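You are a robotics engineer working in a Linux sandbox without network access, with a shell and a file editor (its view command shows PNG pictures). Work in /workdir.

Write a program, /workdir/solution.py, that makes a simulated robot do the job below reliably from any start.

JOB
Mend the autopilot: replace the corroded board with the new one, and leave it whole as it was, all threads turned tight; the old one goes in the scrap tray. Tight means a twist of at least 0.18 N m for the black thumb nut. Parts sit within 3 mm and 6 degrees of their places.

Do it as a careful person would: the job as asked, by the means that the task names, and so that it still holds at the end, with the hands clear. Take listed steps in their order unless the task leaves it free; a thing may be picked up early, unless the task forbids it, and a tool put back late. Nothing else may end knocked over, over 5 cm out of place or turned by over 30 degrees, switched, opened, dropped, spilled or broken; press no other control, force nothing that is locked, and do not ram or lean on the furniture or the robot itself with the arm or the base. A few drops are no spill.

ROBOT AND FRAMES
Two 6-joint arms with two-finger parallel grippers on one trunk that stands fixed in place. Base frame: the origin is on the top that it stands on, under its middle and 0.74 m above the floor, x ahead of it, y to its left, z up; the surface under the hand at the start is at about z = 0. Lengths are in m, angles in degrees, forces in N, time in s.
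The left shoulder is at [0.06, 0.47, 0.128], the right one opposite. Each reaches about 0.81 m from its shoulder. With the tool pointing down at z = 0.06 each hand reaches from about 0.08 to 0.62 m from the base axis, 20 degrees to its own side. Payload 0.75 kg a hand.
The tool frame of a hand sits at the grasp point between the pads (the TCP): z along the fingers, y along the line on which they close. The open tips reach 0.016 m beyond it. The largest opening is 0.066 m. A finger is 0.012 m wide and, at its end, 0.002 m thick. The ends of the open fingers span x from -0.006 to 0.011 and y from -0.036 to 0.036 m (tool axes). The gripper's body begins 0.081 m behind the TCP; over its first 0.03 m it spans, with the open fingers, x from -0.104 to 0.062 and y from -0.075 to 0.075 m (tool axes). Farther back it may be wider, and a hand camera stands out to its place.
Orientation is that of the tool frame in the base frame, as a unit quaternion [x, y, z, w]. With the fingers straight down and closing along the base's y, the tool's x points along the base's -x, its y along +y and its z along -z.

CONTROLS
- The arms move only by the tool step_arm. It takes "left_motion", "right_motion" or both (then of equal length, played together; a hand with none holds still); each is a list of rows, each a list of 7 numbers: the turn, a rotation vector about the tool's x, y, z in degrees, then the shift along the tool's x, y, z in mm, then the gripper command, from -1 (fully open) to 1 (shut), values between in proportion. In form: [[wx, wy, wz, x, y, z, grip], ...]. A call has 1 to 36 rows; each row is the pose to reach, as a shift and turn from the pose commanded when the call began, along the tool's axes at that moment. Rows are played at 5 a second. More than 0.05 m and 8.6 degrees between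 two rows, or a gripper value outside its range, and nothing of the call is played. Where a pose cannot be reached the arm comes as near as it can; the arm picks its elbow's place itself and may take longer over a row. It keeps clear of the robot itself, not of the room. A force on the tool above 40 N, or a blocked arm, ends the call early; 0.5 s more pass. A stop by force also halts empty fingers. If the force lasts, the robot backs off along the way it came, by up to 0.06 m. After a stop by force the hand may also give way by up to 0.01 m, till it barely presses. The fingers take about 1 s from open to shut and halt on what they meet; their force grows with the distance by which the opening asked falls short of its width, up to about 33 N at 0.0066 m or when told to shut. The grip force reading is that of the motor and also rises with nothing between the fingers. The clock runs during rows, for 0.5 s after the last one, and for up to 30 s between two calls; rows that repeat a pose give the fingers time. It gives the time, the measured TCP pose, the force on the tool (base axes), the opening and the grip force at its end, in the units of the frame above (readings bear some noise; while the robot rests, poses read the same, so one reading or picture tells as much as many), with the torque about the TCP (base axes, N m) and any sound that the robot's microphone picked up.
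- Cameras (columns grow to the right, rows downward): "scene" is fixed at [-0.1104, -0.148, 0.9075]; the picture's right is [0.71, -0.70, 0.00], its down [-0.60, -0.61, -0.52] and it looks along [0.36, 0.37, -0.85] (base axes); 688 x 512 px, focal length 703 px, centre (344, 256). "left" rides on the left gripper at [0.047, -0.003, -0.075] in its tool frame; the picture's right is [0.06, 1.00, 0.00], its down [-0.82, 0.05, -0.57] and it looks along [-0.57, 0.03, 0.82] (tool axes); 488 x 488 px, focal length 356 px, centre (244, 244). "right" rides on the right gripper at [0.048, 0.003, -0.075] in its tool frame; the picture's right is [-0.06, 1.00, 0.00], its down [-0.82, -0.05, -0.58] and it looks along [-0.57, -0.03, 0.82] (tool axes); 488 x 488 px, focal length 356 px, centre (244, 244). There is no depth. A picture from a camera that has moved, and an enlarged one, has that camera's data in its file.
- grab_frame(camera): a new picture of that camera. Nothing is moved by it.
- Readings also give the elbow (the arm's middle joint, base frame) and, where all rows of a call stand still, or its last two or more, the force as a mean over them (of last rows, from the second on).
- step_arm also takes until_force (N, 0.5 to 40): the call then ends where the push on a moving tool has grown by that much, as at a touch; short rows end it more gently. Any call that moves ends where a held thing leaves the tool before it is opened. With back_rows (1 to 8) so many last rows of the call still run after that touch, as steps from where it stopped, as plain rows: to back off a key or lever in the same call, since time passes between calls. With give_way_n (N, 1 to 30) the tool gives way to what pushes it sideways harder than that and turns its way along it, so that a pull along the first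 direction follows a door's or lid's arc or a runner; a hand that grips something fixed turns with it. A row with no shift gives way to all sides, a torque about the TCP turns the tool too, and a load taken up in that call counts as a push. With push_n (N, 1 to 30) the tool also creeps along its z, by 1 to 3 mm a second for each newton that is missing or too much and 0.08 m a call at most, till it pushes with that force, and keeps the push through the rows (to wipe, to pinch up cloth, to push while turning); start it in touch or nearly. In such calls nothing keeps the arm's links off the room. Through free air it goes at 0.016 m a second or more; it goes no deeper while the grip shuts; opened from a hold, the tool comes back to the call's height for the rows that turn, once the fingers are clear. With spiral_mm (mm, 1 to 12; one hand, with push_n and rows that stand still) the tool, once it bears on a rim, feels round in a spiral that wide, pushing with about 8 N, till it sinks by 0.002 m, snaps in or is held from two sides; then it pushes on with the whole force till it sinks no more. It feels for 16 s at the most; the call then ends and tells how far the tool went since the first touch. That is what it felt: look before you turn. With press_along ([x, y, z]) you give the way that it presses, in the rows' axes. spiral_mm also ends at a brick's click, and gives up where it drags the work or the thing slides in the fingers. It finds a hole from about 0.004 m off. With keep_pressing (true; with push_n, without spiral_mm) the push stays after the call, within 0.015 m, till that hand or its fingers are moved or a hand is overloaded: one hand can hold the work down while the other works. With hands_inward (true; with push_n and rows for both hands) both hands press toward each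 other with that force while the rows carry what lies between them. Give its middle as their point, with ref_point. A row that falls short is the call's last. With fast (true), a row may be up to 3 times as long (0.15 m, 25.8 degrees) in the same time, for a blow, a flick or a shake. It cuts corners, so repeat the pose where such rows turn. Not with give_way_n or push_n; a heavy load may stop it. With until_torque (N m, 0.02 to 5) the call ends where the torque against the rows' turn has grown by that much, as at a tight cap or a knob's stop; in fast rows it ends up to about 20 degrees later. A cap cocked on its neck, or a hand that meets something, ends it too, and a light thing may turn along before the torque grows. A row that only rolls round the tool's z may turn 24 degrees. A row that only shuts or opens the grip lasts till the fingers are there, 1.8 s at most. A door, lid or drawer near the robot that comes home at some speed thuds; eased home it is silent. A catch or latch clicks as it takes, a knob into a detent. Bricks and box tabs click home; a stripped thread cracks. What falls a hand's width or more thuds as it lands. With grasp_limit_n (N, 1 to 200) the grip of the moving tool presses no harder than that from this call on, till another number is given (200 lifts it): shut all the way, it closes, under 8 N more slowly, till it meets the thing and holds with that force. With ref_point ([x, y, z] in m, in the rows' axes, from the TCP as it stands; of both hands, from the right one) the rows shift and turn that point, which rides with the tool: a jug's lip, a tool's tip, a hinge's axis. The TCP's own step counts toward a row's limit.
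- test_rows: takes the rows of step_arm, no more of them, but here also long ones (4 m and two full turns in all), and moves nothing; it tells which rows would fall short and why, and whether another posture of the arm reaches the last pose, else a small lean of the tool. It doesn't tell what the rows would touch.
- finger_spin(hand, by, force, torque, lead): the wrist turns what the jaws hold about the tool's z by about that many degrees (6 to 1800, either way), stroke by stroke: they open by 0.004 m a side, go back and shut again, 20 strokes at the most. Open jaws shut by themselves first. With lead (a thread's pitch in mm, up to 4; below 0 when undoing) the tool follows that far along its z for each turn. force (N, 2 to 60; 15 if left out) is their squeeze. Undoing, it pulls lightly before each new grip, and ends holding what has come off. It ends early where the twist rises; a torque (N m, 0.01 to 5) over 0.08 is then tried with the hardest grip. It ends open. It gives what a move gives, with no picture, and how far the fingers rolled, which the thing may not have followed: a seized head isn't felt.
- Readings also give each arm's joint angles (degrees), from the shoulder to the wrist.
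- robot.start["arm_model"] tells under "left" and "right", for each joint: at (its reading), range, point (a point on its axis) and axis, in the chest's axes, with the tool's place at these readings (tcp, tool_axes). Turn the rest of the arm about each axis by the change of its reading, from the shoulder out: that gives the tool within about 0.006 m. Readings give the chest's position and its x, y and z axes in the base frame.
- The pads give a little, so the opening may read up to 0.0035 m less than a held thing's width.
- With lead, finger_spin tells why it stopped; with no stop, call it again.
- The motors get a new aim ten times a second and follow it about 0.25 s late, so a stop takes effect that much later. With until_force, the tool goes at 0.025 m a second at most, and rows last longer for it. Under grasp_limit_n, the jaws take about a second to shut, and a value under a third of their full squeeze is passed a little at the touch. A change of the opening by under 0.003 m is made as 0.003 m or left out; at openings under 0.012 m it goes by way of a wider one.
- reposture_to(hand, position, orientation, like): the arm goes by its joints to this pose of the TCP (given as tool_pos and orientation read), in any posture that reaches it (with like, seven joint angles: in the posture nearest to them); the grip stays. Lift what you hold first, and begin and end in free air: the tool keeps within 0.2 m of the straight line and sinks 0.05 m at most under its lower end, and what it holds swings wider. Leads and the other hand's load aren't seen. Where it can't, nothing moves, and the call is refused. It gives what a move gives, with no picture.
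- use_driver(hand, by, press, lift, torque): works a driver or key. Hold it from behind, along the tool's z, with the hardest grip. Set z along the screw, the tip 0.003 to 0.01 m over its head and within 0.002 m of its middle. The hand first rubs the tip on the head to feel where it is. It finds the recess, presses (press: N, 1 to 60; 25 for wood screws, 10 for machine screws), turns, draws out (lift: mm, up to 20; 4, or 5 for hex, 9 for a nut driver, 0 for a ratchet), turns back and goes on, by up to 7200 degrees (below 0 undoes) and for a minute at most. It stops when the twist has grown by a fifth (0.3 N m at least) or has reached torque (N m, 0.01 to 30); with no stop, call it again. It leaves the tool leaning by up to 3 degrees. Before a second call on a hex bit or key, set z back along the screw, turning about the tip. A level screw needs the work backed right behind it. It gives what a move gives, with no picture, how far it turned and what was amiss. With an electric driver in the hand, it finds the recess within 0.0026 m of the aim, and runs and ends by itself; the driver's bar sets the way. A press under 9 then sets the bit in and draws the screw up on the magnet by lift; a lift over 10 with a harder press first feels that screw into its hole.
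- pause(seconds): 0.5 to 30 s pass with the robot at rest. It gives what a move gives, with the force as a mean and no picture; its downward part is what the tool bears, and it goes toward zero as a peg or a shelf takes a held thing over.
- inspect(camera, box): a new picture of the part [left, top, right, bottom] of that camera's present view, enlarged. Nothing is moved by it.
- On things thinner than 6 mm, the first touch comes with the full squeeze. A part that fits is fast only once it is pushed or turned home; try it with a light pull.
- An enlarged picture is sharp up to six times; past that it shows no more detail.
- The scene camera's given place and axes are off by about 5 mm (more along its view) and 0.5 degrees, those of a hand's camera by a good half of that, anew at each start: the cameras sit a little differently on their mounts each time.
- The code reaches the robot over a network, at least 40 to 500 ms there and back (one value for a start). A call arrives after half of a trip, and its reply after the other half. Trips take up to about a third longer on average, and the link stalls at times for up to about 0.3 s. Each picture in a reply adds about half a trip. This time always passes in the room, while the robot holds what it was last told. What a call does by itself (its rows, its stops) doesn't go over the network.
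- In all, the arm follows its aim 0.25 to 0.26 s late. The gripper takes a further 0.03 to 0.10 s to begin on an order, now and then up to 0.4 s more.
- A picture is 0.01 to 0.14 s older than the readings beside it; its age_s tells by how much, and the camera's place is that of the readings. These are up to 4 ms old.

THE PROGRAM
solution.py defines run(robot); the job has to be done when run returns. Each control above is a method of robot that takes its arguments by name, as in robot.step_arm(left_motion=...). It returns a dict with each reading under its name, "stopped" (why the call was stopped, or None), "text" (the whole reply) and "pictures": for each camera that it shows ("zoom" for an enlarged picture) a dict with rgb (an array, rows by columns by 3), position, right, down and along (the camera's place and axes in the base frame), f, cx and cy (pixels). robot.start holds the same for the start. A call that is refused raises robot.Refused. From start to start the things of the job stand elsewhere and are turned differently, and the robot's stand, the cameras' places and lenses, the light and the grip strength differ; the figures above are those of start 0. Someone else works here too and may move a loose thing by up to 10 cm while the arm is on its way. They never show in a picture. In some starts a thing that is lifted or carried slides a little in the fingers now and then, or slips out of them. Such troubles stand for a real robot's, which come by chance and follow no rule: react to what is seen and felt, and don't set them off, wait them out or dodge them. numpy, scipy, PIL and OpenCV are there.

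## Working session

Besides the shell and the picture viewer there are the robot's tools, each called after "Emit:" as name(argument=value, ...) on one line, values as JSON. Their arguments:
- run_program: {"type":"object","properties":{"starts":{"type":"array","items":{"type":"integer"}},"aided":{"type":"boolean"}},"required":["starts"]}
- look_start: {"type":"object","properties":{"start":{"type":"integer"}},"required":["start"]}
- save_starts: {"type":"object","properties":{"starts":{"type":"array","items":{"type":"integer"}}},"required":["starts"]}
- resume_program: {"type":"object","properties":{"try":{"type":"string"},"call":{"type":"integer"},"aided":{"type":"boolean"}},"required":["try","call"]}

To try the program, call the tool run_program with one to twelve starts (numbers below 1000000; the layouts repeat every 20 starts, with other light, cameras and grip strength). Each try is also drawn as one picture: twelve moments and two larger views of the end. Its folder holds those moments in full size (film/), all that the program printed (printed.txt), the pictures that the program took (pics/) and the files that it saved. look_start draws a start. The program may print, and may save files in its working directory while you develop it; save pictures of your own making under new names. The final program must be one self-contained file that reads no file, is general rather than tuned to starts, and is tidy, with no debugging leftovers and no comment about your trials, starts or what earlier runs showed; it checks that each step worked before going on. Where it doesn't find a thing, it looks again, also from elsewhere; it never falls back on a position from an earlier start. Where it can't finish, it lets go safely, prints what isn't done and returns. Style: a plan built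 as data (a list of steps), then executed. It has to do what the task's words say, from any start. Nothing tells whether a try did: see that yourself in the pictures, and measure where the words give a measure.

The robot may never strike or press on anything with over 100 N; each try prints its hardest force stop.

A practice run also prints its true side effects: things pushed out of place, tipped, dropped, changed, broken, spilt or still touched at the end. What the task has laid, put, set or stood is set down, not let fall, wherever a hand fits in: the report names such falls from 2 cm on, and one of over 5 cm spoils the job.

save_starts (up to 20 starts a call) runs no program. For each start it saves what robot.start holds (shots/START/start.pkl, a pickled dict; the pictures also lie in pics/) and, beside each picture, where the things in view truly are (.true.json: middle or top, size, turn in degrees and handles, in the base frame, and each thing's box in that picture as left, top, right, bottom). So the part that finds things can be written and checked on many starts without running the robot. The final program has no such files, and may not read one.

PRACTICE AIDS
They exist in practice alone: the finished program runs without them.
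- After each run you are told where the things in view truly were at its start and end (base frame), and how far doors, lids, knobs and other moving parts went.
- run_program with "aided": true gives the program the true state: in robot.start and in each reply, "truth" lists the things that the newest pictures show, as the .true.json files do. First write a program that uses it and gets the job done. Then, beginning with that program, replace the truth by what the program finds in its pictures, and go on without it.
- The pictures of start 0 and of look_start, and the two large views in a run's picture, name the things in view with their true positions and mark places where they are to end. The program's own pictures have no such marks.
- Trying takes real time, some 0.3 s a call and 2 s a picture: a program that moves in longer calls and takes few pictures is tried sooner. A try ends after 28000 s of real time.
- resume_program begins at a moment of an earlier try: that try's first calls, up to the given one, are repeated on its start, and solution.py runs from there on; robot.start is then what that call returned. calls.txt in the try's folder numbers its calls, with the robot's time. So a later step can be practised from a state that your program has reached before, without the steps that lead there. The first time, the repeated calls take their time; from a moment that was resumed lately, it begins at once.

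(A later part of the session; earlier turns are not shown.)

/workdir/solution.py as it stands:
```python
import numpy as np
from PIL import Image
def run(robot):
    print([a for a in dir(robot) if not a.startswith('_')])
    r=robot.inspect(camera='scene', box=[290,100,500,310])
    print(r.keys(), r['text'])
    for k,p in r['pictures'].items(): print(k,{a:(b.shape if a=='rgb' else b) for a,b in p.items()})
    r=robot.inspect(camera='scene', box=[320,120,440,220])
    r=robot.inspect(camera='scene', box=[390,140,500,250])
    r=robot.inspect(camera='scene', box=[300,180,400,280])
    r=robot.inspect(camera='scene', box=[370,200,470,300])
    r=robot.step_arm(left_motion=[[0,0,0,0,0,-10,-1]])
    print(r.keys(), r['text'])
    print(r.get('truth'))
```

```bash
cd /workdir; ls -R runs/002_start14; cat runs/002_start14/calls.txt; head -c 1500 runs/002_start14/printed.txt
```

```text
runs/002_start14:
calls.txt
film
film.png
pics
printed.txt
solution.py

runs/002_start14/film:
00_0s.png
01_0s.png
02_0s.png
03_0s.png
04_0s.png
05_0s.png
06_3s.png
07_3s.png
08_3s.png
09_3s.png
10_3s.png
11_3s.png

runs/002_start14/pics:
000_left.json
000_left.png
000_right.json
000_right.png
000_scene.json
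000_scene.png
001_zoom.json
001_zoom.png
002_zoom.json
002_zoom.png
003_zoom.json
003_zoom.png
004_zoom.json
004_zoom.png
005_zoom.json
005_zoom.png
1 0.2 s inspect
2 0.7 s inspect
3 1.1 s inspect
4 1.6 s inspect
5 2.1 s inspect
6 3.3 s step_arm
['Refused', 'start']
dict_keys(['stopped', 'text', '2.44 times; it has an f, cx and cy of its own', 'truth', 'pictures']) 2.44 times; it has an f, cx and cy of its own
zoom {'position': array([-0.3302, -0.7523,  1.1147]), 'right': array([ 0.7757, -0.6311,  0.    ]), 'down': array([-0.4173, -0.513 , -0.7501]), 'along': array([ 0.4734,  0.5819, -0.6613]), 'f': 1714.8, 'cx': 219.7, 'cy': 380.3, 'age_s': 0.084, 'rgb': (512, 688, 3)}
dict_keys(['stopped', 'text', 'time', 'left_tool_pos', 'left_orientation', 'left_ft_force', 'left_torque', 'left_opening', 'left_gripper_force', 'left_joint angles', 'left_elbow', 'right_tool_pos', 'right_orientation', 'right_ft_force', 'right_torque', 'right_opening', 'right_gripper_force', 'right_joint angles', 'right_elbow', "left joints allow a turn about the tool's z of", 'chest position', 'chest axes', 'truth', 'pictures']) time: 3.3
left_tool_pos: [0.3885, 0.4387, 0.2812]
left_orientation: [-0.001, 1.0, 0.001, -0.01]
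left_ft_force: [-4.9, 0.3, -4.0]
left_torque: [0.06, -0.07, 0.02]
left_opening: 0.066
left_gripper_force: 0.0
left_joint angles: [5.5, -4.0, 0.0, 84.5, 0.0, 100.7, 5.5]
left_elbow: [0.0979, 0.4661, 0.4312]
right_tool_pos: [0.3002, -0.47, 0.324]
right_orientation: [-0.001, 1.0, 0.0, -0.009]
right_ft_force: [0.0, 0.5, -0.8]
right_torque: [-0.02, -0.06, -0.01]
right_opening: 0.066
right_gripper_force: 0.1
right_joint angles: [0.0, -19.0, 0.0, 91.0, 0.0, 109.0, -0.2]
right_elbow: [0.0178, -0.4699, 0.4311]
left joints allow a turn about
```

```bash
cd /workdir; cat > /workdir/mont.py <<'EOF'
import sys
from PIL import Image, ImageDraw
def mont(files,out,cols=3,scale=1.0,label=True):
    ims=[Image.open(f).convert('RGB') for f in files]
    w=int(max(i.width for i in ims)*scale);h=int(max(i.height for i in ims)*scale)
    rows=(len(ims)+cols-1)//cols
    W=Image.new('RGB',(w*cols,h*rows))
    d=ImageDraw.Draw(W)
    for k,(i,f) in enumerate(zip(ims,files)):
        if scale!=1: i=i.resize((int(i.width*scale),int(i.height*scale)),Image.LANCZOS)
        W.paste(i,(w*(k%cols),h*(k//cols)))
        if label: d.text((w*(k%cols)+3,h*(k//cols)+3),'/'.join(f.split('/')[-3:]).replace('/pics',''),fill=(255,255,0))
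    W.save(out)
if __name__=='__main__':
    mont(sys.argv[4:],sys.argv[1],int(sys.argv[2]),float(sys.argv[3]))
EOF
python3 mont.py /tmp/m.png 2 1 runs/002_start14/pics/00[2-5]_zoom.png
```

```text
(no output)
```

View /tmp/m.png

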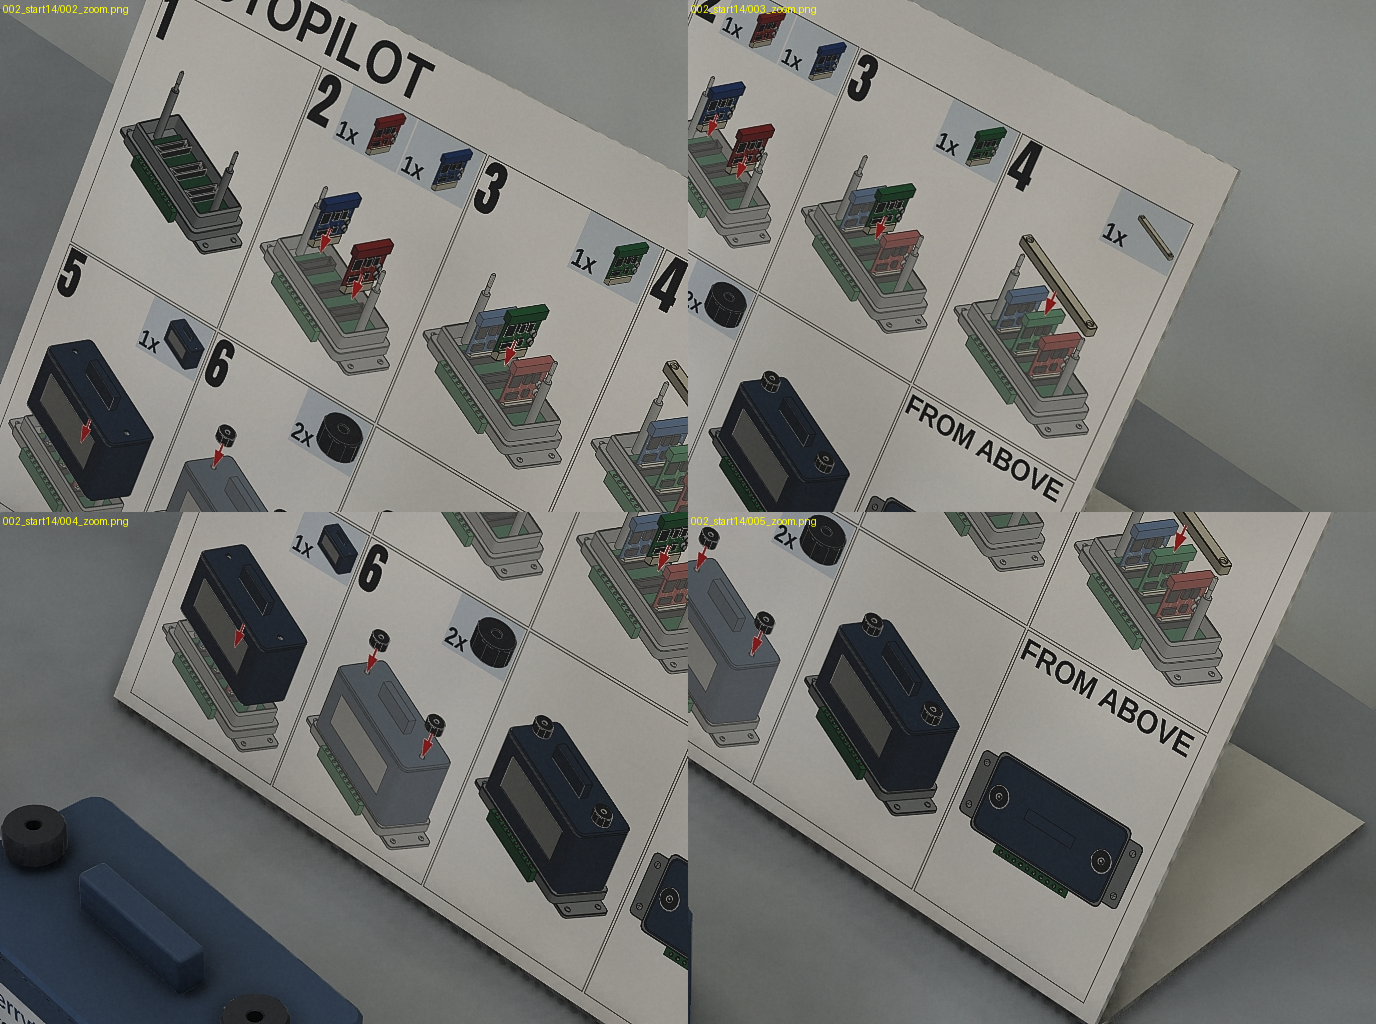

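```bash
cd /workdir; mkdir -p dev; cat > dev/base0.py <<'EOF'
import numpy as np, pickle, time
from scipy.spatial.transform import Rotation as Rot
LOG=[]
class Rec:
    def __init__(s,robot): s.r=robot; s.start=robot.start; s.Refused=robot.Refused; s.last=robot.start; LOG.append(('start',{},robot.start))
    def __getattr__(s,n):
        def f(**k):
            r=getattr(s.r,n)(**k); LOG.append((n,k,r))
            if 'left_tool_pos' in r: s.last=r
            return r
        return f
def save(): pickle.dump(LOG,open('log.pkl','wb'))
def pose(p,R):
    T=np.eye(4);T[:3,:3]=R;T[:3,3]=p;return T
def rd(r,h): return pose(r[h+'_tool_pos'],Rot.from_quat(r[h+'_orientation']).as_matrix())
DOWN=np.diag([-1.,1,-1])
def Rz(a): return Rot.from_euler('z',a,degrees=True).as_matrix()
def Rx(a): return Rot.from_euler('x',a,degrees=True).as_matrix()
def Ry(a): return Rot.from_euler('y',a,degrees=True).as_matrix()
def rows(D,g,step=0.03,rs=6,hold=1):
    rv=Rot.from_matrix(D[:3,:3]).as_rotvec(degrees=True);t=D[:3,3]
    n=int(max(1,np.ceil(np.linalg.norm(t)/step),np.ceil(np.linalg.norm(rv)/rs)))
    return [[*map(float,rv*min(1,(i+1)/n)),*map(float,t*1000*min(1,(i+1)/n)),g] for i in range(n+hold)]
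def go(R,h,T,g,it=1,step=0.03,**k):
    for i in range(it):
        D=np.linalg.inv(rd(R.last,h))@T
        r=R.step_arm(**{h+'_motion':rows(D,g,step)},**k)
    return r
def show(r,h):
    T=rd(r,h);print(r['time'],h,np.round(T[:3,3]*1000,1),np.round(Rot.from_matrix(T[:3,:3]@DOWN.T).as_rotvec(degrees=True),1),'F',r[h+'_ft_force'],r[h+'_torque'],'op',r[h+'_opening'],r[h+'_gripper_force'],'q',r[h+'_joint angles'],r['stopped'])
EOF
cat > dev/e1.py <<'EOF'
def run(robot):
    R=Rec(robot)
    try:
        h='left'
        r=go(R,'right',pose([0.25,-0.3,0.25],DOWN),-1);show(r,'right')
        r=R.reposture_to(hand=h,position=[0.34,0.126,0.18],orientation=[0,1,0,0]);show(r,h);print(r['text'])
        R.grab_frame(camera=h)
        for ax in (3,4,5,0,1,2):
            print('axis',ax)
            for d in [1]*6+[-1]*12+[1]*6:
                row=[0]*6+[-1];row[ax]=d*(2 if ax>=3 else 0.5)
                r=R.step_arm(left_motion=[row]);show(r,h)
        r=R.pause(seconds=3);show(r,h)
        r=R.test_rows(left_motion=[[0,0,0,0,-100,0,-1],[0,0,0,0,-200,0,-1],[0,0,0,0,-300,0,-1]]);print(r)
    finally: save()
EOF
cat dev/base0.py dev/e1.py > solution.py
```

```text
(no output)
```

Emit:
run_program(starts=[0], aided=true)

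```text
start 0: the program ran to its end; ended at 171 s after 149 calls; force stops 0; side effects: none; picture: runs/003_start0/film.png
truly, at the start (base frame, m): autopilot cover middle [0.36, 0.05, 0.07], turned -90.0 degrees; new board middle [0.283, -0.166, 0.038], turned -73.0 degrees; black thumb nut middle [0.36, 0.126, 0.112], turned -90.0 degrees; black thumb nut middle [0.36, -0.026, 0.112], turned -90.0 degrees; scrap tray top [0.276, 0.384, 0.004], turned -70.0 degrees; board stand middle [0.283, -0.166, 0.008], turned -73.0 degrees; scrap tray middle [0.276, 0.384, 0.018], turned -70.0 degrees; leaflet middle [0.602, 0.049, 0.133], turned -109.0 degrees
truly, at the end (base frame, m): autopilot cover middle [0.36, 0.05, 0.07], turned -90.0 degrees; new board middle [0.283, -0.166, 0.038], turned -73.0 degrees; black thumb nut middle [0.36, 0.126, 0.112], turned -90.0 degrees; black thumb nut middle [0.36, -0.026, 0.112], turned -90.0 degrees; scrap tray top [0.276, 0.384, 0.004], turned -70.0 degrees; board stand middle [0.283, -0.166, 0.008], turned -73.0 degrees; leaflet middle [0.602, 0.049, 0.133], turned -109.0 degrees; scrap tray middle [0.276, 0.384, 0.018], turned -70.0 degrees
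.0, 0.0, 86.7, 53.4] None
161.0 left [338.3 126.3 171.9] [1.1 0.7 2.4] F [0.6, -0.1, 0.3] [0.01, 0.06, -0.09] op 0.0661 0.0 q [51.0, 17.7, 0.0, 77.0, 0.0, 86.6, 53.4] None
162.1 left [338.1 126.9 171.1] [1.1 0.8 2.2] F [-1.2, 1.0, 0.2] [-0.07, 0.01, 0.07] op 0.0661 0.0 q [51.0, 17.7, 0.0, 77.1, 0.0, 86.7, 53.1] None
163.2 left [337.7 126.3 171.1] [1.  0.9 1.8] F [0.2, -0.9, 1.0] [0.07, 0.03, 0.08] op 0.0661 0.0 q [51.0, 17.7, 0.0, 77.1, 0.1, 86.6, 52.7] None
164.4 left [338.1 126.3 171.1] [1.  0.8 1.5] F [0.8, -0.9, 0.7] [0.04, 0.07, 0.11] op 0.0661 0.1 q [51.0, 17.7, 0.0, 77.1, 0.1, 86.5, 52.4] None
165.5 left [338.  126.8 171.1] [1.1 0.9 0.6] F [-3.4, 3.4, -1.1] [-0.09, -0.04, 0.08] op 0.0661 0.0 q [51.0, 17.7, 0.0, 77.1, 0.0, 86.7, 51.5] None
166.8 left [338.5 126.7 170.9] [1.  0.7 0.2] F [-0.5, 1.2, 0.6] [0.01, 0.08, 0.07] op 0.0661 0.0 q [51.0, 17.7, 0.0, 77.1, -0.1, 86.5, 51.2] None
170.7 left [338.7 126.7 170.8] [1.  0.7 0.3] F [0.0, 0.5, 1.1] [0.02, 0.06, 0.05] op 0.0661 0.1 q [51.0, 17.7, 0.0, 77.1, -0.1, 86.5, 51.2] None
{'stopped': None, 'text': 'left hand would fall short: row 2, 3 (row 2: the arm is stretched; short by 0.067 m and 0.0 degrees; no clear posture reaches the last pose from here)', 'left hand would fall short': 'row 2, 3 (row 2: the arm is stretched; short by 0.067 m and 0.0 degrees; no clear posture reaches the last pose from here)', 'truth': [{'name': 'autopilot cover', 'centre': [0.36, 0.05, 0.07], 'size': [0.188, 0.094, 0.108], 'yaw': -90.0, 'tilt': 0, 'foot_top_z': [0.016, 0.124]}, {'name': 'new board', 'centre': [0.283, -0.166, 0.038], 'size': [0.012, 0.064, 0.066], 'yaw': -73.0, 'tilt': 0, 'foot_top_z': [0.005, 0.071]}, {'name': 'black thumb nut', 'centre': [0.36, 0.126, 0.112], 'size': [0.028, 0.028, 0.016], 'yaw': -90.0, 'tilt': 0, 'foot_top_z':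 [0.104, 0.12]}, {'name': 'black thumb nut', 'centre': [0.36, -0.026, 0.112], 'size': [0.028, 0.028, 0.016], 'yaw': -90.0, 'tilt': 0, 'foot_top_z': [0.104, 0.12]}, {'name': 'scrap tray', 'top': [0.276, 0.384, 0.004], 'size': [0.12, 0.12], 'yaw': -70.0}, {'name': 'board stand', 'centre': [0.283, -0.166, 0.008], 'size': [0.064, 0.09, 0.015], 'yaw': -73.0, 'tilt': 0, 'foot_top_z': [0.0, 0.015]}, {'name': 'leaflet', 'centre': [0.602, 0.049, 0.133], 'size': [0.42, 0.193, 0.265], 'yaw': -109.0, 'tilt': 0, 'foot_top_z': [0.0, 0.265]}, {'name': 'scrap tray', 'centre': [0.276, 0.384, 0.018], 'size': [0.13, 0.13, 0.035], 'yaw': -70.0, 'tilt': 0, 'foot_top_z': [0.0, 0.035]}], 'pictures': {}}
```

```bash
cd /workdir; ls runs/003_start0; sed -n '1,2p;22,75p' runs/003_start0/printed.txt | sed 's/op 0.066[0-9]* 0.[01]//; s/None//; s/left //' | cut -c1-150
```

```text
calls.txt
film
film.png
log.pkl
pics
printed.txt
solution.py
2.8 right [ 249.7 -297.5  249.1] [0.3 0.  0.1] F [3.3, 4.0, 2.4] [-0.05, 0.03, -0.05]  q [42.1, -19.5, 0.0, 106.0, 0.2, 93.3, 42.0] 
4.2 [341.4 128.1 176.7] [0.5 0.5 0.1] F [1.2, 0.0, 1.1] [0.01, 0.02, -0.07]  q [50.5, 17.3, 0.0, 76.6, 0.1, 86.9, 50.6] 
axis 3
5.9 [340.2 128.2 174.2] [0.7 0.6 0.2] F [1.8, -1.3, 2.3] [0.02, 0.11, -0.09]  q [50.6, 17.3, 0.0, 77.1, 0.1, 86.5, 50.8] 
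7.0 [338.9 128.3 172.4] [0.8 0.7 0.2] F [2.8, -2.0, 2.3] [0.02, 0.06, -0.05]  q [50.8, 17.3, 0.0, 77.4, 0.1, 86.4, 50.9] 
8.2 [337.3 127.9 171. ] [1.  0.8 0.2] F [3.8, -3.1, 2.1] [0.0, 0.08, -0.06]  q [51.0, 17.3, 0.0, 77.7, 0.1, 86.3, 51.1] 
9.3 [334.7 127.6 168.5] [1.1 1.  0.2] F [5.1, -4.9, 1.2] [0.02, 0.11, -0.03]  q [51.2, 17.3, 0.0, 78.2, 0.1, 86.1, 51.4] 
10.4 [332.5 127.3 166.9] [1.4 1.1 0.2] F [5.6, -5.2, 2.3] [0.03, 0.04, -0.07]  q [51.5, 17.2, 0.0, 78.6, 0.0, 86.1, 51.6] 
11.5 [329.9 126.9 166.6] [1.4 1.1 0.1] F [6.4, -6.5, 1.6] [0.03, 0.06, -0.06]  q [51.8, 17.0, 0.0, 79.0, 0.0, 85.9, 51.9] 
12.7 [329.6 127.2 166.7] [1.5 1.1 0.1] F [2.3, -2.3, -2.1] [-0.04, -0.02, -0.08]  q [51.8, 17.0, 0.0, 79.0, 0.0, 85.9, 51.9] 
13.8 [329.3 127.5 167.3] [1.6 1.3 0.1] F [-2.1, 2.8, -2.8] [-0.07, -0.02, 0.0]  q [51.8, 16.9, 0.0, 79.0, 0.0, 86.1, 51.9] 
15.1 [330.1 126.4 168.4] [1.4 1.1 0.1] F [-3.4, 3.7, -2.6] [-0.04, -0.03, 0.05]  q [51.8, 16.9, 0.0, 78.7, 0.0, 86.1, 51.8] 
16.2 [332.1 126.9 170.2] [1.1 0.9 0. ] F [-4.5, 5.1, -3.1] [-0.12, 0.0, 0.09]  q [51.6, 16.9, 0.0, 78.4, 0.0, 86.2, 51.6] 
17.3 [333.5 127.4 170.7] [1.1 0.9 0.1] F [-5.0, 5.6, -3.5] [-0.05, 0.01, 0.08] op 0.0661 0.2 q [51.4, 17.0, 0.0, 78.2, 0.0, 86.2, 51.4] 
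18.5 [335.4 127.6 171.4] [1.1 0.8 0.1] F [-5.8, 5.5, -2.0] [-0.03, -0.02, 0.09]  q [51.2, 17.1, 0.0, 77.8, 0.0, 86.4, 51.2] 
19.6 [337.4 126.8 171.5] [1.1 0.9 0.1] F [-5.1, 6.1, -1.9] [-0.06, 0.02, 0.07]  q [51.1, 17.6, 0.0, 77.2, 0.0, 86.6, 51.1] 
20.8 [339.9 126.4 172.3] [1.  0.8 0.1] F [-5.9, 7.0, -2.4] [-0.04, 0.04, 0.05]  q [50.8, 17.9, 0.0, 76.6, 0.0, 86.9, 50.8] 
21.9 [341.6 127.2 171.3] [1.1 0.9 0. ] F [-4.4, 5.1, -1.8] [0.02, 0.07, 0.09]  q [50.6, 18.1, 0.0, 76.5, 0.0, 86.9, 50.6] 
22.9 [343.  126.5 170.9] [1.1 0.9 0. ] F [-5.2, 5.4, -1.9] [-0.05, 0.01, 0.05]  q [50.5, 18.3, 0.0, 76.2, 0.0, 86.9, 50.5] 
24.1 [344.9 127.2 170.6] [1.1 0.9 0. ] F [-5.5, 4.9, -2.5] [-0.06, -0.02, 0.09] op 0.0661 0.2 q [50.3, 18.5, 0.0, 76.0, 0.0, 86.9, 50.2] 
25.2 [347.5 126.7 170.9] [1.1 0.9 0. ] F [-5.7, 6.1, -1.6] [-0.07, 0.01, 0.06]  q [50.1, 18.9, 0.0, 75.3, 0.0, 87.2, 50.0] 
26.3 [347.6 126.7 170.9] [1.  0.9 0. ] F [-1.4, 0.2, 0.3] [0.0, 0.03, -0.02]  q [50.0, 18.9, 0.0, 75.3, 0.0, 87.2, 50.0] 
27.5 [347.7 126.7 170.9] [1.  0.8 0. ] F [1.7, -1.5, 0.8] [-0.01, 0.1, 0.0]  q [50.0, 18.9, 0.0, 75.3, 0.0, 87.1, 50.0] 
28.6 [347.3 127.1 169.2] [1.1 0.9 0. ] F [3.0, -4.9, 2.4] [0.02, 0.1, -0.06]  q [50.0, 18.9, 0.0, 75.7, 0.0, 87.0, 50.0] 
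29.7 [346.2 127.7 167.6] [1.3 1.1 0.2] F [5.0, -6.2, 1.7] [0.03, 0.09, -0.06]  q [50.1, 18.9, 0.0, 76.0, 0.0, 86.8, 50.2] 
30.8 [344.5 127.  166.3] [1.4 1.1 0.1] F [6.1, -6.0, 1.8] [0.04, 0.07, -0.07]  q [50.3, 18.8, 0.0, 76.3, 0.0, 86.7, 50.4] 
31.9 [342.3 126.9 165.7] [1.5 1.1 0.2] F [5.4, -5.8, 1.1] [0.04, 0.08, -0.07]  q [50.6, 18.6, 0.0, 76.8, 0.0, 86.5, 50.7] 
axis 4
33.0 [341.1 128.2 166.1] [1.5 1.1 0.2] F [6.0, -7.2, 1.4] [0.01, 0.05, -0.1]  q [50.6, 18.2, 0.0, 77.2, 0.0, 86.4, 50.7] 
34.1 [339.8 129.6 166.6] [1.5 1.1 0.2] F [6.0, -6.7, 1.7] [0.04, 0.06, -0.02]  q [50.6, 17.8, 0.0, 77.7, 0.0, 86.3, 50.7] 
35.3 [338.4 131.3 167.4] [1.4 1.1 0.2] F [5.0, -7.6, 1.1] [0.03, 0.07, 0.06]  q [50.6, 17.4, 0.0, 78.2, 0.0, 86.2, 50.7] 
36.5 [337.7 131.9 167. ] [1.4 1.1 0. ] F [5.4, -7.0, 0.5] [0.04, 0.08, 0.06]  q [50.6, 17.2, 0.0, 78.7, 0.0, 86.0, 50.5] 
37.6 [337.2 133.1 166.7] [1.4 1.1 0. ] F [5.2, -6.8, 1.5] [0.03, 0.08, 0.06]  q [50.6, 17.0, 0.0, 79.1, 0.0, 85.8, 50.5] 
38.7 [337.6 134.7 167.3] [1.4 1.1 0. ] F [5.2, -6.6, 1.1] [-0.03, 0.02, 0.07]  q [50.4, 16.7, 0.0, 79.4, 0.0, 85.8, 50.3] 
39.9 [337.7 135.  167.3] [1.4 1.1 0. ] F [2.5, -4.1, -0.3] [-0.01, 0.07, 0.01]  q [50.3, 16.6, 0.0, 79.4, 0.0, 85.8, 50.3] 
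41.1 [337.7 135.1 167.4] [1.4 1.1 0. ] F [-1.1, 2.1, -1.9] [-0.03, 0.01, 0.03]  q [50.3, 16.6, 0.0, 79.4, 0.0, 85.8, 50.3] 
42.2 [338.  134.9 168.5] [1.3 1.  0. ] F [-2.6, 3.7, -2.2] [-0.1, -0.03, 0.0] op 0.0661 0.2 q [50.3, 16.6, 0.0, 79.2, 0.0, 85.9, 50.3] 
43.2 [338.9 133.7 171.5] [1.  0.8 0. ] F [-3.7, 5.4, -2.1] [-0.08, -0.02, -0.07]  q [50.3, 16.6, 0.0, 78.6, 0.0, 86.1, 50.3] 
44.3 [338.7 132.3 171.1] [1.  0.8 0.2] F [-4.8, 6.5, -2.6] [-0.05, 0.0, -0.07]  q [50.5, 16.8, 0.0, 78.4, 0.0, 86.1, 50.6] 
45.5 [338.8 130.9 171.2] [1.  0.8 0.2] F [-4.2, 6.0, -2.5] [-0.05, -0.06, -0.06]  q [50.6, 17.0, 0.0, 78.1, 0.0, 86.3, 50.7] 
46.5 [339.2 129.1 171.3] [1.1 0.8 0.2] F [-3.7, 5.6, -1.8] [-0.06, -0.06, -0.07]  q [50.7, 17.4, 0.0, 77.4, 0.0, 86.6, 50.9] 
47.7 [338.9 126.5 170.8] [1.1 0.8 0.2] F [-4.2, 7.0, -1.9] [-0.05, -0.03, -0.07]  q [50.9, 17.8, 0.0, 77.0, 0.0, 86.6, 51.1] 
48.8 [340.2 124.3 171.6] [1.1 0.8 0.2] F [-4.3, 6.8, -2.8] [-0.07, 0.0, -0.08]  q [51.0, 18.3, 0.0, 76.1, 0.0, 87.0, 51.2] 
50.0 [340.4 121.8 170.9] [1.1 0.8 0.2] F [-3.7, 7.8, -2.1] [-0.05, -0.06, -0.05]  q [51.2, 18.7, 0.0, 75.6, 0.0, 87.1, 51.3] 
51.2 [340.1 119.  170.5] [1.1 0.8 0.2] F [-4.9, 6.4, -2.4] [-0.01, -0.01, -0.09]  q [51.4, 19.1, 0.0, 75.1, 0.0, 87.2, 51.5] 
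52.3 [340.2 117.9 171.1] [1.1 0.8 0.2] F [-4.5, 6.3, -3.0] [-0.04, -0.03, -0.03]  q [51.5, 19.3, 0.0, 74.7, 0.0, 87.4, 51.6] 
53.4 [339.9 117.6 171.2] [1.1 0.8 0.2] F [-0.8, 2.2, 0.3] [-0.01, 0.02, -0.01]  q [51.5, 19.3, 0.0, 74.7, 0.0, 87.4, 51.7] 
54.5 [340.  117.5 171.1] [1.  0.8 0.2] F [1.1, -2.6, 1.6] [0.05, 0.01, 0.01]  q [51.6, 19.3, 0.0, 74.7, 0.0, 87.4, 51.7] 
55.5 [339.9 117.7 170.3] [1.1 0.8 0.1] F [3.0, -3.8, 1.3] [0.0, 0.01, 0.07]  q [51.6, 19.3, 0.0, 74.8, 0.0, 87.2, 51.6] 
56.6 [338.6 119.5 166.3] [1.5 1.1 0.1] F [4.6, -6.9, 1.2] [0.02, 0.04, 0.03]  q [51.5, 19.3, 0.0, 75.5, 0.0, 87.1, 51.5] 
57.8 [339.3 122.1 166. ] [1.5 1.1 0.1] F [6.0, -7.4, 2.0] [0.05, 0.09, 0.05] op 0.0661 0.2 q [51.3, 19.0, 0.0, 76.1, 0.0, 86.9, 51.3] 
58.9 [339.2 123.9 166.1] [1.5 1.1 0.1] F [4.2, -7.2, 0.9] [0.03, 0.04, 0.04]  q [51.1, 18.7, 0.0, 76.5, 0.0, 86.7, 51.1] 
axis 5
60.0 [339.2 124.1 164.5] [1.5 1.1 0.1] F [5.5, -6.9, 1.6] [0.04, 0.05, 0.06] op 0.0661 0.2 q [51.1, 18.7, 0.0, 76.9, 0.0, 86.3, 51.1] 
61.1 [339.2 124.3 163.3] [1.4 1.1 0.1] F [4.9, -7.9, 1.5] [0.06, 0.0, 0.06]  q [51.1, 18.6, 0.0, 77.2, 0.0, 86.0, 51.1] 
62.3 [339.  124.7 161. ] [1.4 1.1 0.1] F [5.4, -7.1, 1.3] [0.03, 0.05, 0.07]  q [51.1, 18.6, 0.0, 77.6, 0.0, 85.6, 51.1] 
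```

View /workdir/runs/003_start0/film.png

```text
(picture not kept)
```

```bash
cd /workdir; cat > dev/kin0.py <<'EOF'
import numpy as np
from scipy.spatial.transform import Rotation as Rot
class Kin:
    def __init__(s,start,h):
        m=start['arm_model'][h]; idx=[0,1,3,4,5,6]
        C=np.array(start['chest axes']).T; c=np.array(start['chest position'])
        C=np.eye(3); c=np.array([0,0,.128])
        s.q0=np.radians(np.array(m['at'])[idx]); s.p=np.array(m['point'])[idx]@C.T+c
        a=np.array(m['axis'])[idx]@C.T; s.a=a/np.linalg.norm(a,axis=1)[:,None]
        s.T0=np.eye(4); s.T0[:3,:3]=Rot.from_matrix(C@np.array(m['tool_axes']).T).as_matrix(); s.T0[:3,3]=C@np.array(m['tcp'])+c
    def fk(s,q,jac=False):
        T=np.eye(4);A=[];P=[]
        for i in range(6):
            A.append(T[:3,:3]@s.a[i]);P.append(T[:3,:3]@s.p[i]+T[:3,3])
            E=np.eye(4);E[:3,:3]=Rot.from_rotvec(s.a[i]*(q[i]-s.q0[i])).as_matrix();E[:3,3]=s.p[i]-E[:3,:3]@s.p[i]
            T=T@E
        T=T@s.T0
        if jac:
            A=np.array(A);P=np.array(P)
            return T,np.vstack([np.cross(A,T[:3,3]-P).T,A.T])
        return T
    def ik(s,T,q):
        q=q.copy()
        for i in range(30):
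            F,J=s.fk(q,True)
            e=np.r_[T[:3,3]-F[:3,3],Rot.from_matrix(T[:3,:3]@F[:3,:3].T).as_rotvec()]
            if np.abs(e).max()<1e-7:break
            q+=np.linalg.solve(J,e)
        return q
def qr(r,h): return np.radians(np.array(r[h+'_joint angles'])[[0,1,3,4,5,6]])
EOF
cat > /tmp/a.py <<'EOF'
import sys;sys.path.insert(0,'dev')
from base0 import *;from kin0 import *
import matplotlib
EOF
python3 /tmp/a.py; cat > /tmp/a.py <<'EOF'
import sys;sys.path.insert(0,'dev')
from base0 import *;from kin0 import *
np.set_printoptions(precision=2,suppress=True,linewidth=200)
L=pickle.load(open('runs/003_start0/log.pkl','rb'))
K=Kin(L[0][2],'left');C=None
for i,(n,k,r) in enumerate(L):
    if n=='reposture_to': C=pose(k['position'],Rot.from_quat(k['orientation']).as_matrix())
    elif n=='step_arm' and 'left_motion' in k:
        w=k['left_motion'][-1];C=C@pose(np.array(w[3:6])/1000,Rot.from_rotvec(w[:3],degrees=True).as_matrix())
    else: continue
    q=K.ik(rd(r,'left'),qr(r,'left'));qc=K.ik(C,q)
    F,J=K.fk(q,True)
    tau=J.T@np.r_[r['left_ft_force'],r['left_torque']]
    if i<55 or i%6==0: print(i,np.degrees(qc),np.degrees(qc-q),tau)
print(np.degrees(q-qr(r,'left')))
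EOF
python3 /tmp/a.py
```

```text
2 [50.85 16.89 76.55  0.03 86.59 50.8 ] [ 0.34 -0.35 -0.11 -0.06 -0.18  0.23] [-0.34 -0.43 -0.47 -0.18 -0.13 -0.07]
4 [51.05 16.63 76.93  0.03 86.46 51.  ] [ 0.41 -0.66 -0.14 -0.01 -0.1   0.18] [-0.16 -0.83 -1.07 -0.05 -0.34 -0.09]
5 [51.25 16.38 77.31  0.03 86.34 51.21] [ 0.49 -0.87 -0.17 -0.03 -0.01  0.27] [-0.35 -0.81 -1.37 -0.15 -0.6  -0.05]
6 [51.45 16.12 77.68  0.03 86.22 51.41] [ 0.48 -1.19  0.02  0.02 -0.14  0.25] [-0.38 -0.67 -1.65 -0.14 -0.9  -0.06]
7 [51.66 15.87 78.05  0.03 86.1  51.61] [ 0.45 -1.37 -0.2  -0.09  0.03  0.22] [-0.37 -0.16 -1.87 -0.11 -1.31 -0.03]
8 [51.86 15.62 78.42  0.03 85.98 51.82] [ 0.38 -1.6  -0.17 -0.04 -0.02  0.16] [-0.43 -0.66 -2.36 -0.22 -1.45 -0.07]
9 [52.07 15.37 78.79  0.03 85.87 52.02] [ 0.29 -1.59 -0.25 -0.05  0.05  0.18] [-0.38 -0.29 -2.5  -0.18 -1.74 -0.06]
10 [51.86 15.62 78.42  0.03 85.98 51.82] [ 0.05 -1.32 -0.63  0.02  0.07 -0.07] [-0.09  1.   -0.18 -0.08 -0.7  -0.08]
11 [51.66 15.87 78.05  0.03 86.1  51.61] [-0.16 -1.08 -0.86 -0.   -0.1  -0.27] [-0.03  1.02  1.55  0.01  0.61 -0.  ]
12 [51.45 16.12 77.68  0.03 86.22 51.41] [-0.34 -0.91 -0.9  -0.05  0.02 -0.45] [0.12 0.88 1.86 0.08 0.93 0.05]
13 [51.25 16.38 77.31  0.03 86.34 51.21] [-0.32 -0.56 -1.06 -0.01  0.15 -0.32] [0.07 0.98 2.36 0.15 1.25 0.09]
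14 [51.05 16.63 76.93  0.03 86.46 51.  ] [-0.34 -0.39 -1.21 -0.    0.14 -0.46] [0.1  1.18 2.69 0.13 1.45 0.08]
15 [50.85 16.89 76.55  0.03 86.59 50.8 ] [-0.37 -0.28 -1.24  0.09  0.13 -0.5 ] [0.38 0.5  2.34 0.23 1.54 0.09]
16 [50.65 17.15 76.16  0.03 86.71 50.6 ] [-0.4  -0.45 -0.97  0.01 -0.05 -0.51] [-0.01  0.46  2.31  0.08  1.54  0.07]
17 [50.45 17.42 75.77  0.03 86.84 50.4 ] [-0.39 -0.45 -0.82  0.03 -0.04 -0.5 ] [0.02 0.65 2.74 0.09 1.81 0.05]
18 [50.25 17.68 75.37  0.03 86.97 50.21] [-0.35 -0.41 -1.07  0.02  0.01 -0.35] [-0.02  0.57  2.09  0.08  1.4   0.09]
19 [50.05 17.95 74.97  0.03 87.1  50.01] [-0.46 -0.44 -1.09  0.02  0.07 -0.46] [0.21 0.49 2.19 0.16 1.45 0.05]
20 [49.86 18.22 74.57  0.03 87.24 49.82] [-0.41 -0.32 -1.34  0.03  0.19 -0.42] [0.4  0.75 2.3  0.25 1.38 0.09]
21 [49.66 18.49 74.16  0.03 87.37 49.62] [-0.4  -0.47 -1.05  0.03  0.05 -0.4 ] [0.14 0.31 2.27 0.15 1.61 0.06]
22 [49.86 18.22 74.57  0.03 87.24 49.82] [-0.16 -0.69 -0.72 -0.04  0.03 -0.16] [ 0.44 -0.16  0.16  0.21  0.23 -0.02]
23 [50.05 17.95 74.97  0.03 87.1  50.01] [ 0.01 -0.91 -0.38  0.05 -0.02  0.  ] [-0.15 -0.21 -0.68  0.01 -0.39 -0.  ]
24 [50.25 17.68 75.37  0.03 86.97 50.21] [ 0.2  -1.21 -0.26  0.03  0.    0.2 ] [ 0.44 -0.76 -1.9   0.23 -1.04 -0.06]
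25 [50.45 17.42 75.77  0.03 86.84 50.4 ] [ 0.39 -1.43 -0.25 -0.07 -0.03  0.17] [ 0.12 -0.36 -2.21  0.07 -1.5  -0.06]
26 [50.65 17.15 76.16  0.03 86.71 50.6 ] [ 0.33 -1.66 -0.15 -0.01  0.02  0.22] [-0.32 -0.4  -2.38 -0.15 -1.61 -0.07]
27 [50.85 16.89 76.55  0.03 86.59 50.8 ] [ 0.28 -1.73 -0.18  0.06  0.03  0.04] [-0.15 -0.11 -2.04 -0.07 -1.49 -0.07]
28 [50.68 16.57 77.02  0.03 86.43 50.64] [ 0.1  -1.68 -0.18  0.06 -0.02 -0.13] [ 0.07 -0.22 -2.51  0.01 -1.82 -0.1 ]
29 [50.52 16.26 77.48  0.03 86.28 50.47] [-0.08 -1.6  -0.22  0.06 -0.06 -0.31] [-0.15 -0.33 -2.48 -0.06 -1.71 -0.02]
30 [50.35 15.94 77.94  0.03 86.14 50.31] [-0.21 -1.38 -0.39 -0.02 -0.02 -0.44] [ 0.36 -0.06 -2.33  0.23 -1.73  0.06]
31 [50.18 15.63 78.4   0.03 85.99 50.14] [-0.4  -1.52 -0.27 -0.01 -0.   -0.4 ] [ 0.06  0.21 -2.1   0.1  -1.68  0.06]
32 [50.02 15.32 78.85  0.03 85.85 49.97] [-0.52 -1.59 -0.24 -0.01  0.03 -0.52] [ 0.07 -0.25 -2.34  0.11 -1.62  0.06]
33 [49.85 15.01 79.3   0.03 85.71 49.8 ] [-0.52 -1.69  0.02 -0.01 -0.12 -0.52] [ 0.02 -0.16 -2.27  0.08 -1.68  0.07]
34 [50.02 15.32 78.85  0.03 85.85 49.97] [-0.31 -1.34 -0.48 -0.    0.04 -0.31] [ 0.29  0.35 -0.97  0.2  -0.91  0.01]
35 [50.18 15.63 78.4   0.03 85.99 50.14] [-0.14 -1.02 -0.94 -0.    0.17 -0.14] [-0.24  0.72  1.07 -0.07  0.43  0.03]
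36 [50.35 15.94 77.94  0.03 86.14 50.31] [ 0.04 -0.64 -1.28  0.01  0.29  0.03] [-0.16  0.68  1.59 -0.03  0.79 -0.  ]
37 [50.52 16.26 77.48  0.03 86.28 50.47] [ 0.18 -0.34 -1.14  0.04  0.17  0.18] [-0.19  0.56  2.02 -0.09  1.22 -0.07]
38 [50.68 16.57 77.02  0.03 86.43 50.64] [ 0.21 -0.22 -1.39  0.04  0.3  -0.02] [-0.12  0.75  2.56 -0.06  1.56 -0.07]
39 [50.85 16.89 76.55  0.03 86.59 50.8 ] [ 0.27 -0.14 -1.5   0.03  0.32  0.04] [-0.19  0.71  2.31 -0.13  1.37 -0.06]
40 [51.01 17.21 76.07  0.03 86.74 50.97] [ 0.29 -0.21 -1.36  0.1   0.18  0.05] [-0.23  0.42  1.95 -0.15  1.24 -0.07]
41 [51.17 17.53 75.59  0.03 86.9  51.13] [ 0.21 -0.27 -1.37  0.1   0.24 -0.02] [-0.44  0.44  2.32 -0.23  1.55 -0.07]
42 [51.33 17.86 75.11  0.03 87.06 51.29] [ 0.32 -0.45 -0.94  0.09 -0.    0.09] [-0.34  0.84  2.55 -0.15  1.53 -0.08]
43 [51.49 18.18 74.62  0.03 87.22 51.45] [ 0.3  -0.57 -0.9   0.09  0.07  0.07] [-0.85  0.5   2.41 -0.42  1.59 -0.05]
44 [51.65 18.51 74.12  0.03 87.39 51.6 ] [ 0.21 -0.66 -0.83  0.08  0.1  -0.02] [ 0.02  0.72  2.48 -0.04  1.58 -0.09]
45 [51.8  18.84 73.62  0.03 87.56 51.76] [ 0.29 -0.51 -0.94  0.08  0.05  0.06] [-0.15  0.97  2.54 -0.08  1.48 -0.03]
46 [51.65 18.51 74.12  0.03 87.39 51.6 ] [ 0.08 -0.85 -0.41  0.08 -0.14 -0.15] [-0.32 -0.23  0.41 -0.13  0.45 -0.01]
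47 [51.49 18.18 74.62  0.03 87.22 51.45] [-0.04 -1.14  0.02  0.01 -0.18 -0.27] [ 0.33 -0.56 -1.03  0.13 -0.49  0.01]
48 [51.33 17.86 75.11  0.03 87.06 51.29] [-0.23 -1.5   0.4   0.08 -0.29 -0.35] [-0.06 -0.37 -1.45  0.01 -0.95  0.07]
49 [51.17 17.53 75.59  0.03 86.9  51.13] [-0.35 -1.78  0.04  0.03 -0.14 -0.47] [ 0.28 -0.18 -2.17  0.16 -1.6   0.03]
50 [51.01 17.21 76.07  0.03 86.74 50.97] [-0.24 -1.78 -0.03  0.04 -0.07 -0.36] [-0.07 -0.43 -2.65  0.03 -1.79  0.05]
51 [50.85 16.89 76.55  0.03 86.59 50.8 ] [-0.27 -1.8   0.    0.04 -0.09 -0.39] [ 0.52 -0.04 -2.09  0.27 -1.59  0.04]
52 [50.85 16.92 76.89  0.03 86.22 50.8 ] [-0.25 -1.77  0.04  0.04 -0.15 -0.37] [-0.04 -0.33 -2.42  0.03 -1.69  0.06]
53 [50.85 16.95 77.23  0.03 85.85 50.8 ] [-0.21 -1.67  0.04 -0.03 -0.16 -0.32] [ 0.45 -0.29 -2.51  0.2  -1.79  0.06]
54 [50.85 16.98 77.57  0.03 85.48 50.8 ] [-0.19 -1.6  -0.12 -0.03 -0.07 -0.31] [ 0.05 -0.23 -2.4   0.08 -1.72  0.07]
60 [50.85 16.98 77.57  0.03 85.48 50.8 ] [-0.22 -1.46 -0.95  0.08  0.13 -0.34] [-0.17  1.64  1.53 -0.06  0.3   0.03]
66 [50.85 16.83 75.49  0.03 87.7  50.8 ] [-0.15 -1.51 -1.   -0.01  0.14 -0.27] [ 0.11  1.69  1.16  0.05 -0.05  0.03]
72 [50.85 16.83 75.49  0.03 87.7  50.8 ] [-0.14 -1.46 -0.03 -0.01 -0.13 -0.26] [-0.11 -0.17 -1.77 -0.07 -1.24  0.02]
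78 [50.42 16.07 77.78  0.99 85.03 50.3 ] [-0.4  -2.02  0.35  0.2  -0.56 -0.4 ] [ 0.32 -0.68 -2.22  0.12 -1.33  0.04]
84 [50.42 16.07 77.78  0.99 85.03 50.3 ] [ 0.03 -0.75 -0.59 -0.06 -0.21  0.39] [-0.45  0.61  1.79 -0.24  1.05 -0.09]
90 [51.27 17.73 75.31 -0.91 88.15 51.27] [ 0.56 -0.27 -1.42 -0.2   0.5   0.21] [-0.14  0.76  2.42  0.    1.45  0.02]
96 [51.27 17.73 75.31 -0.91 88.15 51.27] [-0.11 -1.08 -0.13  0.4  -0.21 -0.37] [ 0.   -0.48 -1.34 -0.08 -0.77  0.03]
102 [50.33 17.58 75.54  1.19 87.87 50.23] [-0.39 -0.91 -1.19  0.4   0.37 -0.39] [-0.26  1.35  1.86 -0.14  0.7   0.07]
108 [50.33 17.58 75.54  1.19 87.87 50.23] [ 0.06 -1.24 -0.04 -0.05 -0.25  0.3 ] [ 0.26  0.37 -0.66  0.13 -0.7  -0.02]
114 [51.37 16.22 77.55 -1.15 85.32 51.42] [ 0.53 -1.79  0.09 -0.4  -0.38  0.32] [-0.2  -0.16 -2.36 -0.06 -1.71 -0.03]
120 [51.37 16.22 77.55 -1.15 85.32 51.42] [-0.2  -1.   -0.63 -0.05 -0.17 -0.21] [-0.3   0.57  1.98 -0.14  1.17  0.07]
126 [50.85 16.89 76.55  0.03 86.59 49.3 ] [-0.25 -0.79 -0.32  0.11 -0.28 -0.62] [-0.07  0.37  1.15  0.07  0.65  0.06]
132 [50.85 16.89 76.55  0.03 86.59 49.3 ] [-0.2  -0.72 -0.51 -0.1   0.1   0.26] [-0.13 -0.71 -1.25 -0.02 -0.64 -0.04]
138 [50.85 16.89 76.55  0.03 86.59 52.3 ] [-0.18 -0.83 -0.34 -0.09 -0.36  0.53] [-0.16 -0.02  0.44 -0.17  0.37 -0.07]
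144 [50.85 16.89 76.55  0.03 86.59 52.3 ] [-0.17 -0.77 -0.57 -0.09 -0.04 -0.49] [ 0.1  -0.33 -0.41  0.07 -0.09  0.08]Traceback (most recent call last):
  File "/tmp/a.py", line 3, in <module>
    import matplotlib
ModuleNotFoundError: No module named 'matplotlib'
Traceback (most recent call last):
  File "/tmp/a.py", line 15, in <module>
    print(np.degrees(q-qr(r,'left')))
                       ~~^^^^^^^^^^
  File "/workdir/dev/kin0.py", line 30, in qr
    def qr(r,h): return np.radians(np.array(r[h+'_joint angles'])[[0,1,3,4,5,6]])
                                            ~^^^^^^^^^^^^^^^^^^^
KeyError: 'left_joint angles'
```

```bash
cd /workdir; cat > dev/e2.py <<'EOF'
def look(R,h,target,dist,yaw,lean=0):
    # camera axis through target
    M=Rz(yaw)@Ry(lean)@DOWN
    al=M@np.array([-0.57,0,0.82]); cam=np.array(target)-dist*al
    return pose(cam-M@np.array([0.047,0,-0.075]),M)
def zoom(R,h,n=2):
    s=488//n
    for i in range(n):
        for j in range(n): R.inspect(camera=h,box=[j*s,i*s,j*s+s,i*s+s])
def run(robot):
    R=Rec(robot)
    try:
        h='left'
        r=go(R,'right',pose([0.25,-0.35,0.25],DOWN),-1);show(r,'right')
        for tg,d,yaw,lean in [([0.36,0.05,0.03],0.27,0,0),([0.36,0.08,0.06],0.24,-45,0),([0.36,0.1,0.05],0.24,-90,0),([0.36,0.1,0.06],0.22,-90,15),([0.36,0.1,0.05],0.22,-60,-25)]:
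            T=look(R,h,tg,d,yaw,lean);print(T[:3,3])
            r=go(R,h,T,-1);show(r,h)
            R.grab_frame(camera=h)
            R.inspect(camera=h,box=[122,60,366,304])
        r=go(R,h,pose([0.25,0.25,0.15],DOWN),-1)
        for g in (-1,-0.5,0,0.5,1):
            r=R.step_arm(left_motion=[[0]*6+[g]]*3);show(r,h);R.grab_frame(camera=h)
        R.inspect(camera=h,box=[183,150,305,272])
    finally: save()
EOF
cat dev/base0.py dev/e2.py > solution.py
```

```text
(no output)
```

Emit:
run_program(starts=[0], aided=true)

```text
start 0: the program ran to its end; ended at 37 s after 28 calls; force stops 0; side effects: none; picture: runs/004_start0/film.png
truly, at the start (base frame, m): autopilot cover middle [0.36, 0.05, 0.07], turned -90.0 degrees; new board middle [0.283, -0.166, 0.038], turned -73.0 degrees; black thumb nut middle [0.36, 0.126, 0.112], turned -90.0 degrees; black thumb nut middle [0.36, -0.026, 0.112], turned -90.0 degrees; scrap tray top [0.276, 0.384, 0.004], turned -70.0 degrees; board stand middle [0.283, -0.166, 0.008], turned -73.0 degrees; scrap tray middle [0.276, 0.384, 0.018], turned -70.0 degrees; leaflet middle [0.602, 0.049, 0.133], turned -109.0 degrees
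truly, at the end (base frame, m): autopilot cover middle [0.36, 0.05, 0.07], turned -90.0 degrees; new board middle [0.283, -0.166, 0.038], turned -73.0 degrees; black thumb nut middle [0.36, 0.126, 0.112], turned -90.0 degrees; black thumb nut middle [0.36, -0.026, 0.112], turned -90.0 degrees; scrap tray top [0.276, 0.384, 0.004], turned -70.0 degrees; scrap tray middle [0.276, 0.384, 0.018], turned -70.0 degrees; board stand middle [0.283, -0.166, 0.008], turned -73.0 degrees; leaflet middle [0.602, 0.049, 0.133], turned -109.0 degrees
3.0 right [ 250.6 -346.4  249. ] [ 0.6 -0.1  0.1] F [3.6, 3.2, 2.1] [-0.01, -0.07, -0.06] op 0.0661 0.1 q [32.6, -25.1, 0.0, 110.6, 0.5, 94.2, 32.5] None
[0.2531 0.05   0.1764]
5.3 left [255.1  49.2 177.1] [ 0.  -0.1  0. ] F [-0.2, 2.1, -1.2] [0.05, 0.04, -0.08] op 0.0661 0.0 q [65.2, 21.2, 0.0, 70.6, -0.1, 88.2, 65.2] None
[0.29650181 0.14349819 0.1818    ]
9.2 left [294.8 140.8 177.2] [  0.2   0.4 -44.9] F [3.7, -6.2, 1.3] [0.06, 0.01, 0.04] op 0.0661 0.1 q [54.5, 9.5, 0.0, 87.7, 0.0, 83.3, 9.5] None
[0.36   0.1898 0.1718]
13.2 left [355.4 192.6 176. ] [ -0.1  -0.5 -90.1] F [-3.9, 3.1, -0.9] [0.08, -0.02, 0.05] op 0.0661 0.1 q [43.1, 9.2, 0.0, 88.3, 0.1, 82.2, -47.1] None
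[0.36       0.14844906 0.1821    ]
16.1 left [363.9 150.4 182.6] [ 11.6  11.9 -89.5] F [-5.2, 6.4, -2.6] [-0.07, 0.01, -0.08] op 0.0661 0.1 q [50.6, 24.9, 0.0, 65.1, -9.5, 101.8, -40.4] None
[0.30220075 0.20011123 0.11239157]
20.4 left [302.4 196.  111.6] [-13.  -22.6 -59.5] F [3.2, -4.1, -0.3] [0.06, 0.02, -0.15] op 0.0661 0.1 q [45.2, -7.7, 0.0, 125.6, 9.9, 38.4, -21.9] None
26.4 left [248.1 251.8 146.6] [0.  0.  0.2] F [-1.4, 1.2, -2.2] [-0.04, -0.06, -0.09] op 0.0661 0.0 q [49.2, -11.0, 0.0, 118.0, 0.0, 73.1, 49.4] None
28.8 left [247.6 251.2 147.1] [-0.2  0.1  0.2] F [-0.4, -1.4, -2.1] [0.05, -0.07, -0.03] op 0.0502 0.3 q [49.2, -11.0, 0.0, 117.9, 0.3, 73.1, 49.4] None
31.0 left [248.  251.1 147.4] [-0.3  0.1  0.5] F [0.8, -0.3, -0.2] [0.02, 0.09, -0.1] op 0.0331 0.0 q [49.2, -11.1, 0.0, 117.9, 0.3, 73.1, 49.5] None
33.3 left [247.5 251.7 147.8] [-0.1  0.2  0.5] F [-2.1, 1.9, -1.6] [-0.05, -0.02, 0.07] op 0.016 0.0 q [49.2, -11.1, 0.0, 117.8, 0.3, 73.4, 49.5] None
35.6 left [247.9 251.6 148.1] [-0.1  0.1  0.5] F [0.7, -0.6, -0.8] [0.02, 0.04, 0.01] op 0.0 25.6 q [49.2, -11.1, 0.0, 117.7, 0.2, 73.4, 49.5] None
```

```bash
cd /workdir; python3 mont.py /tmp/m.png 4 1 $(ls runs/004_start0/pics/*.png | tail -n +4)
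```

```text
(no output)
```

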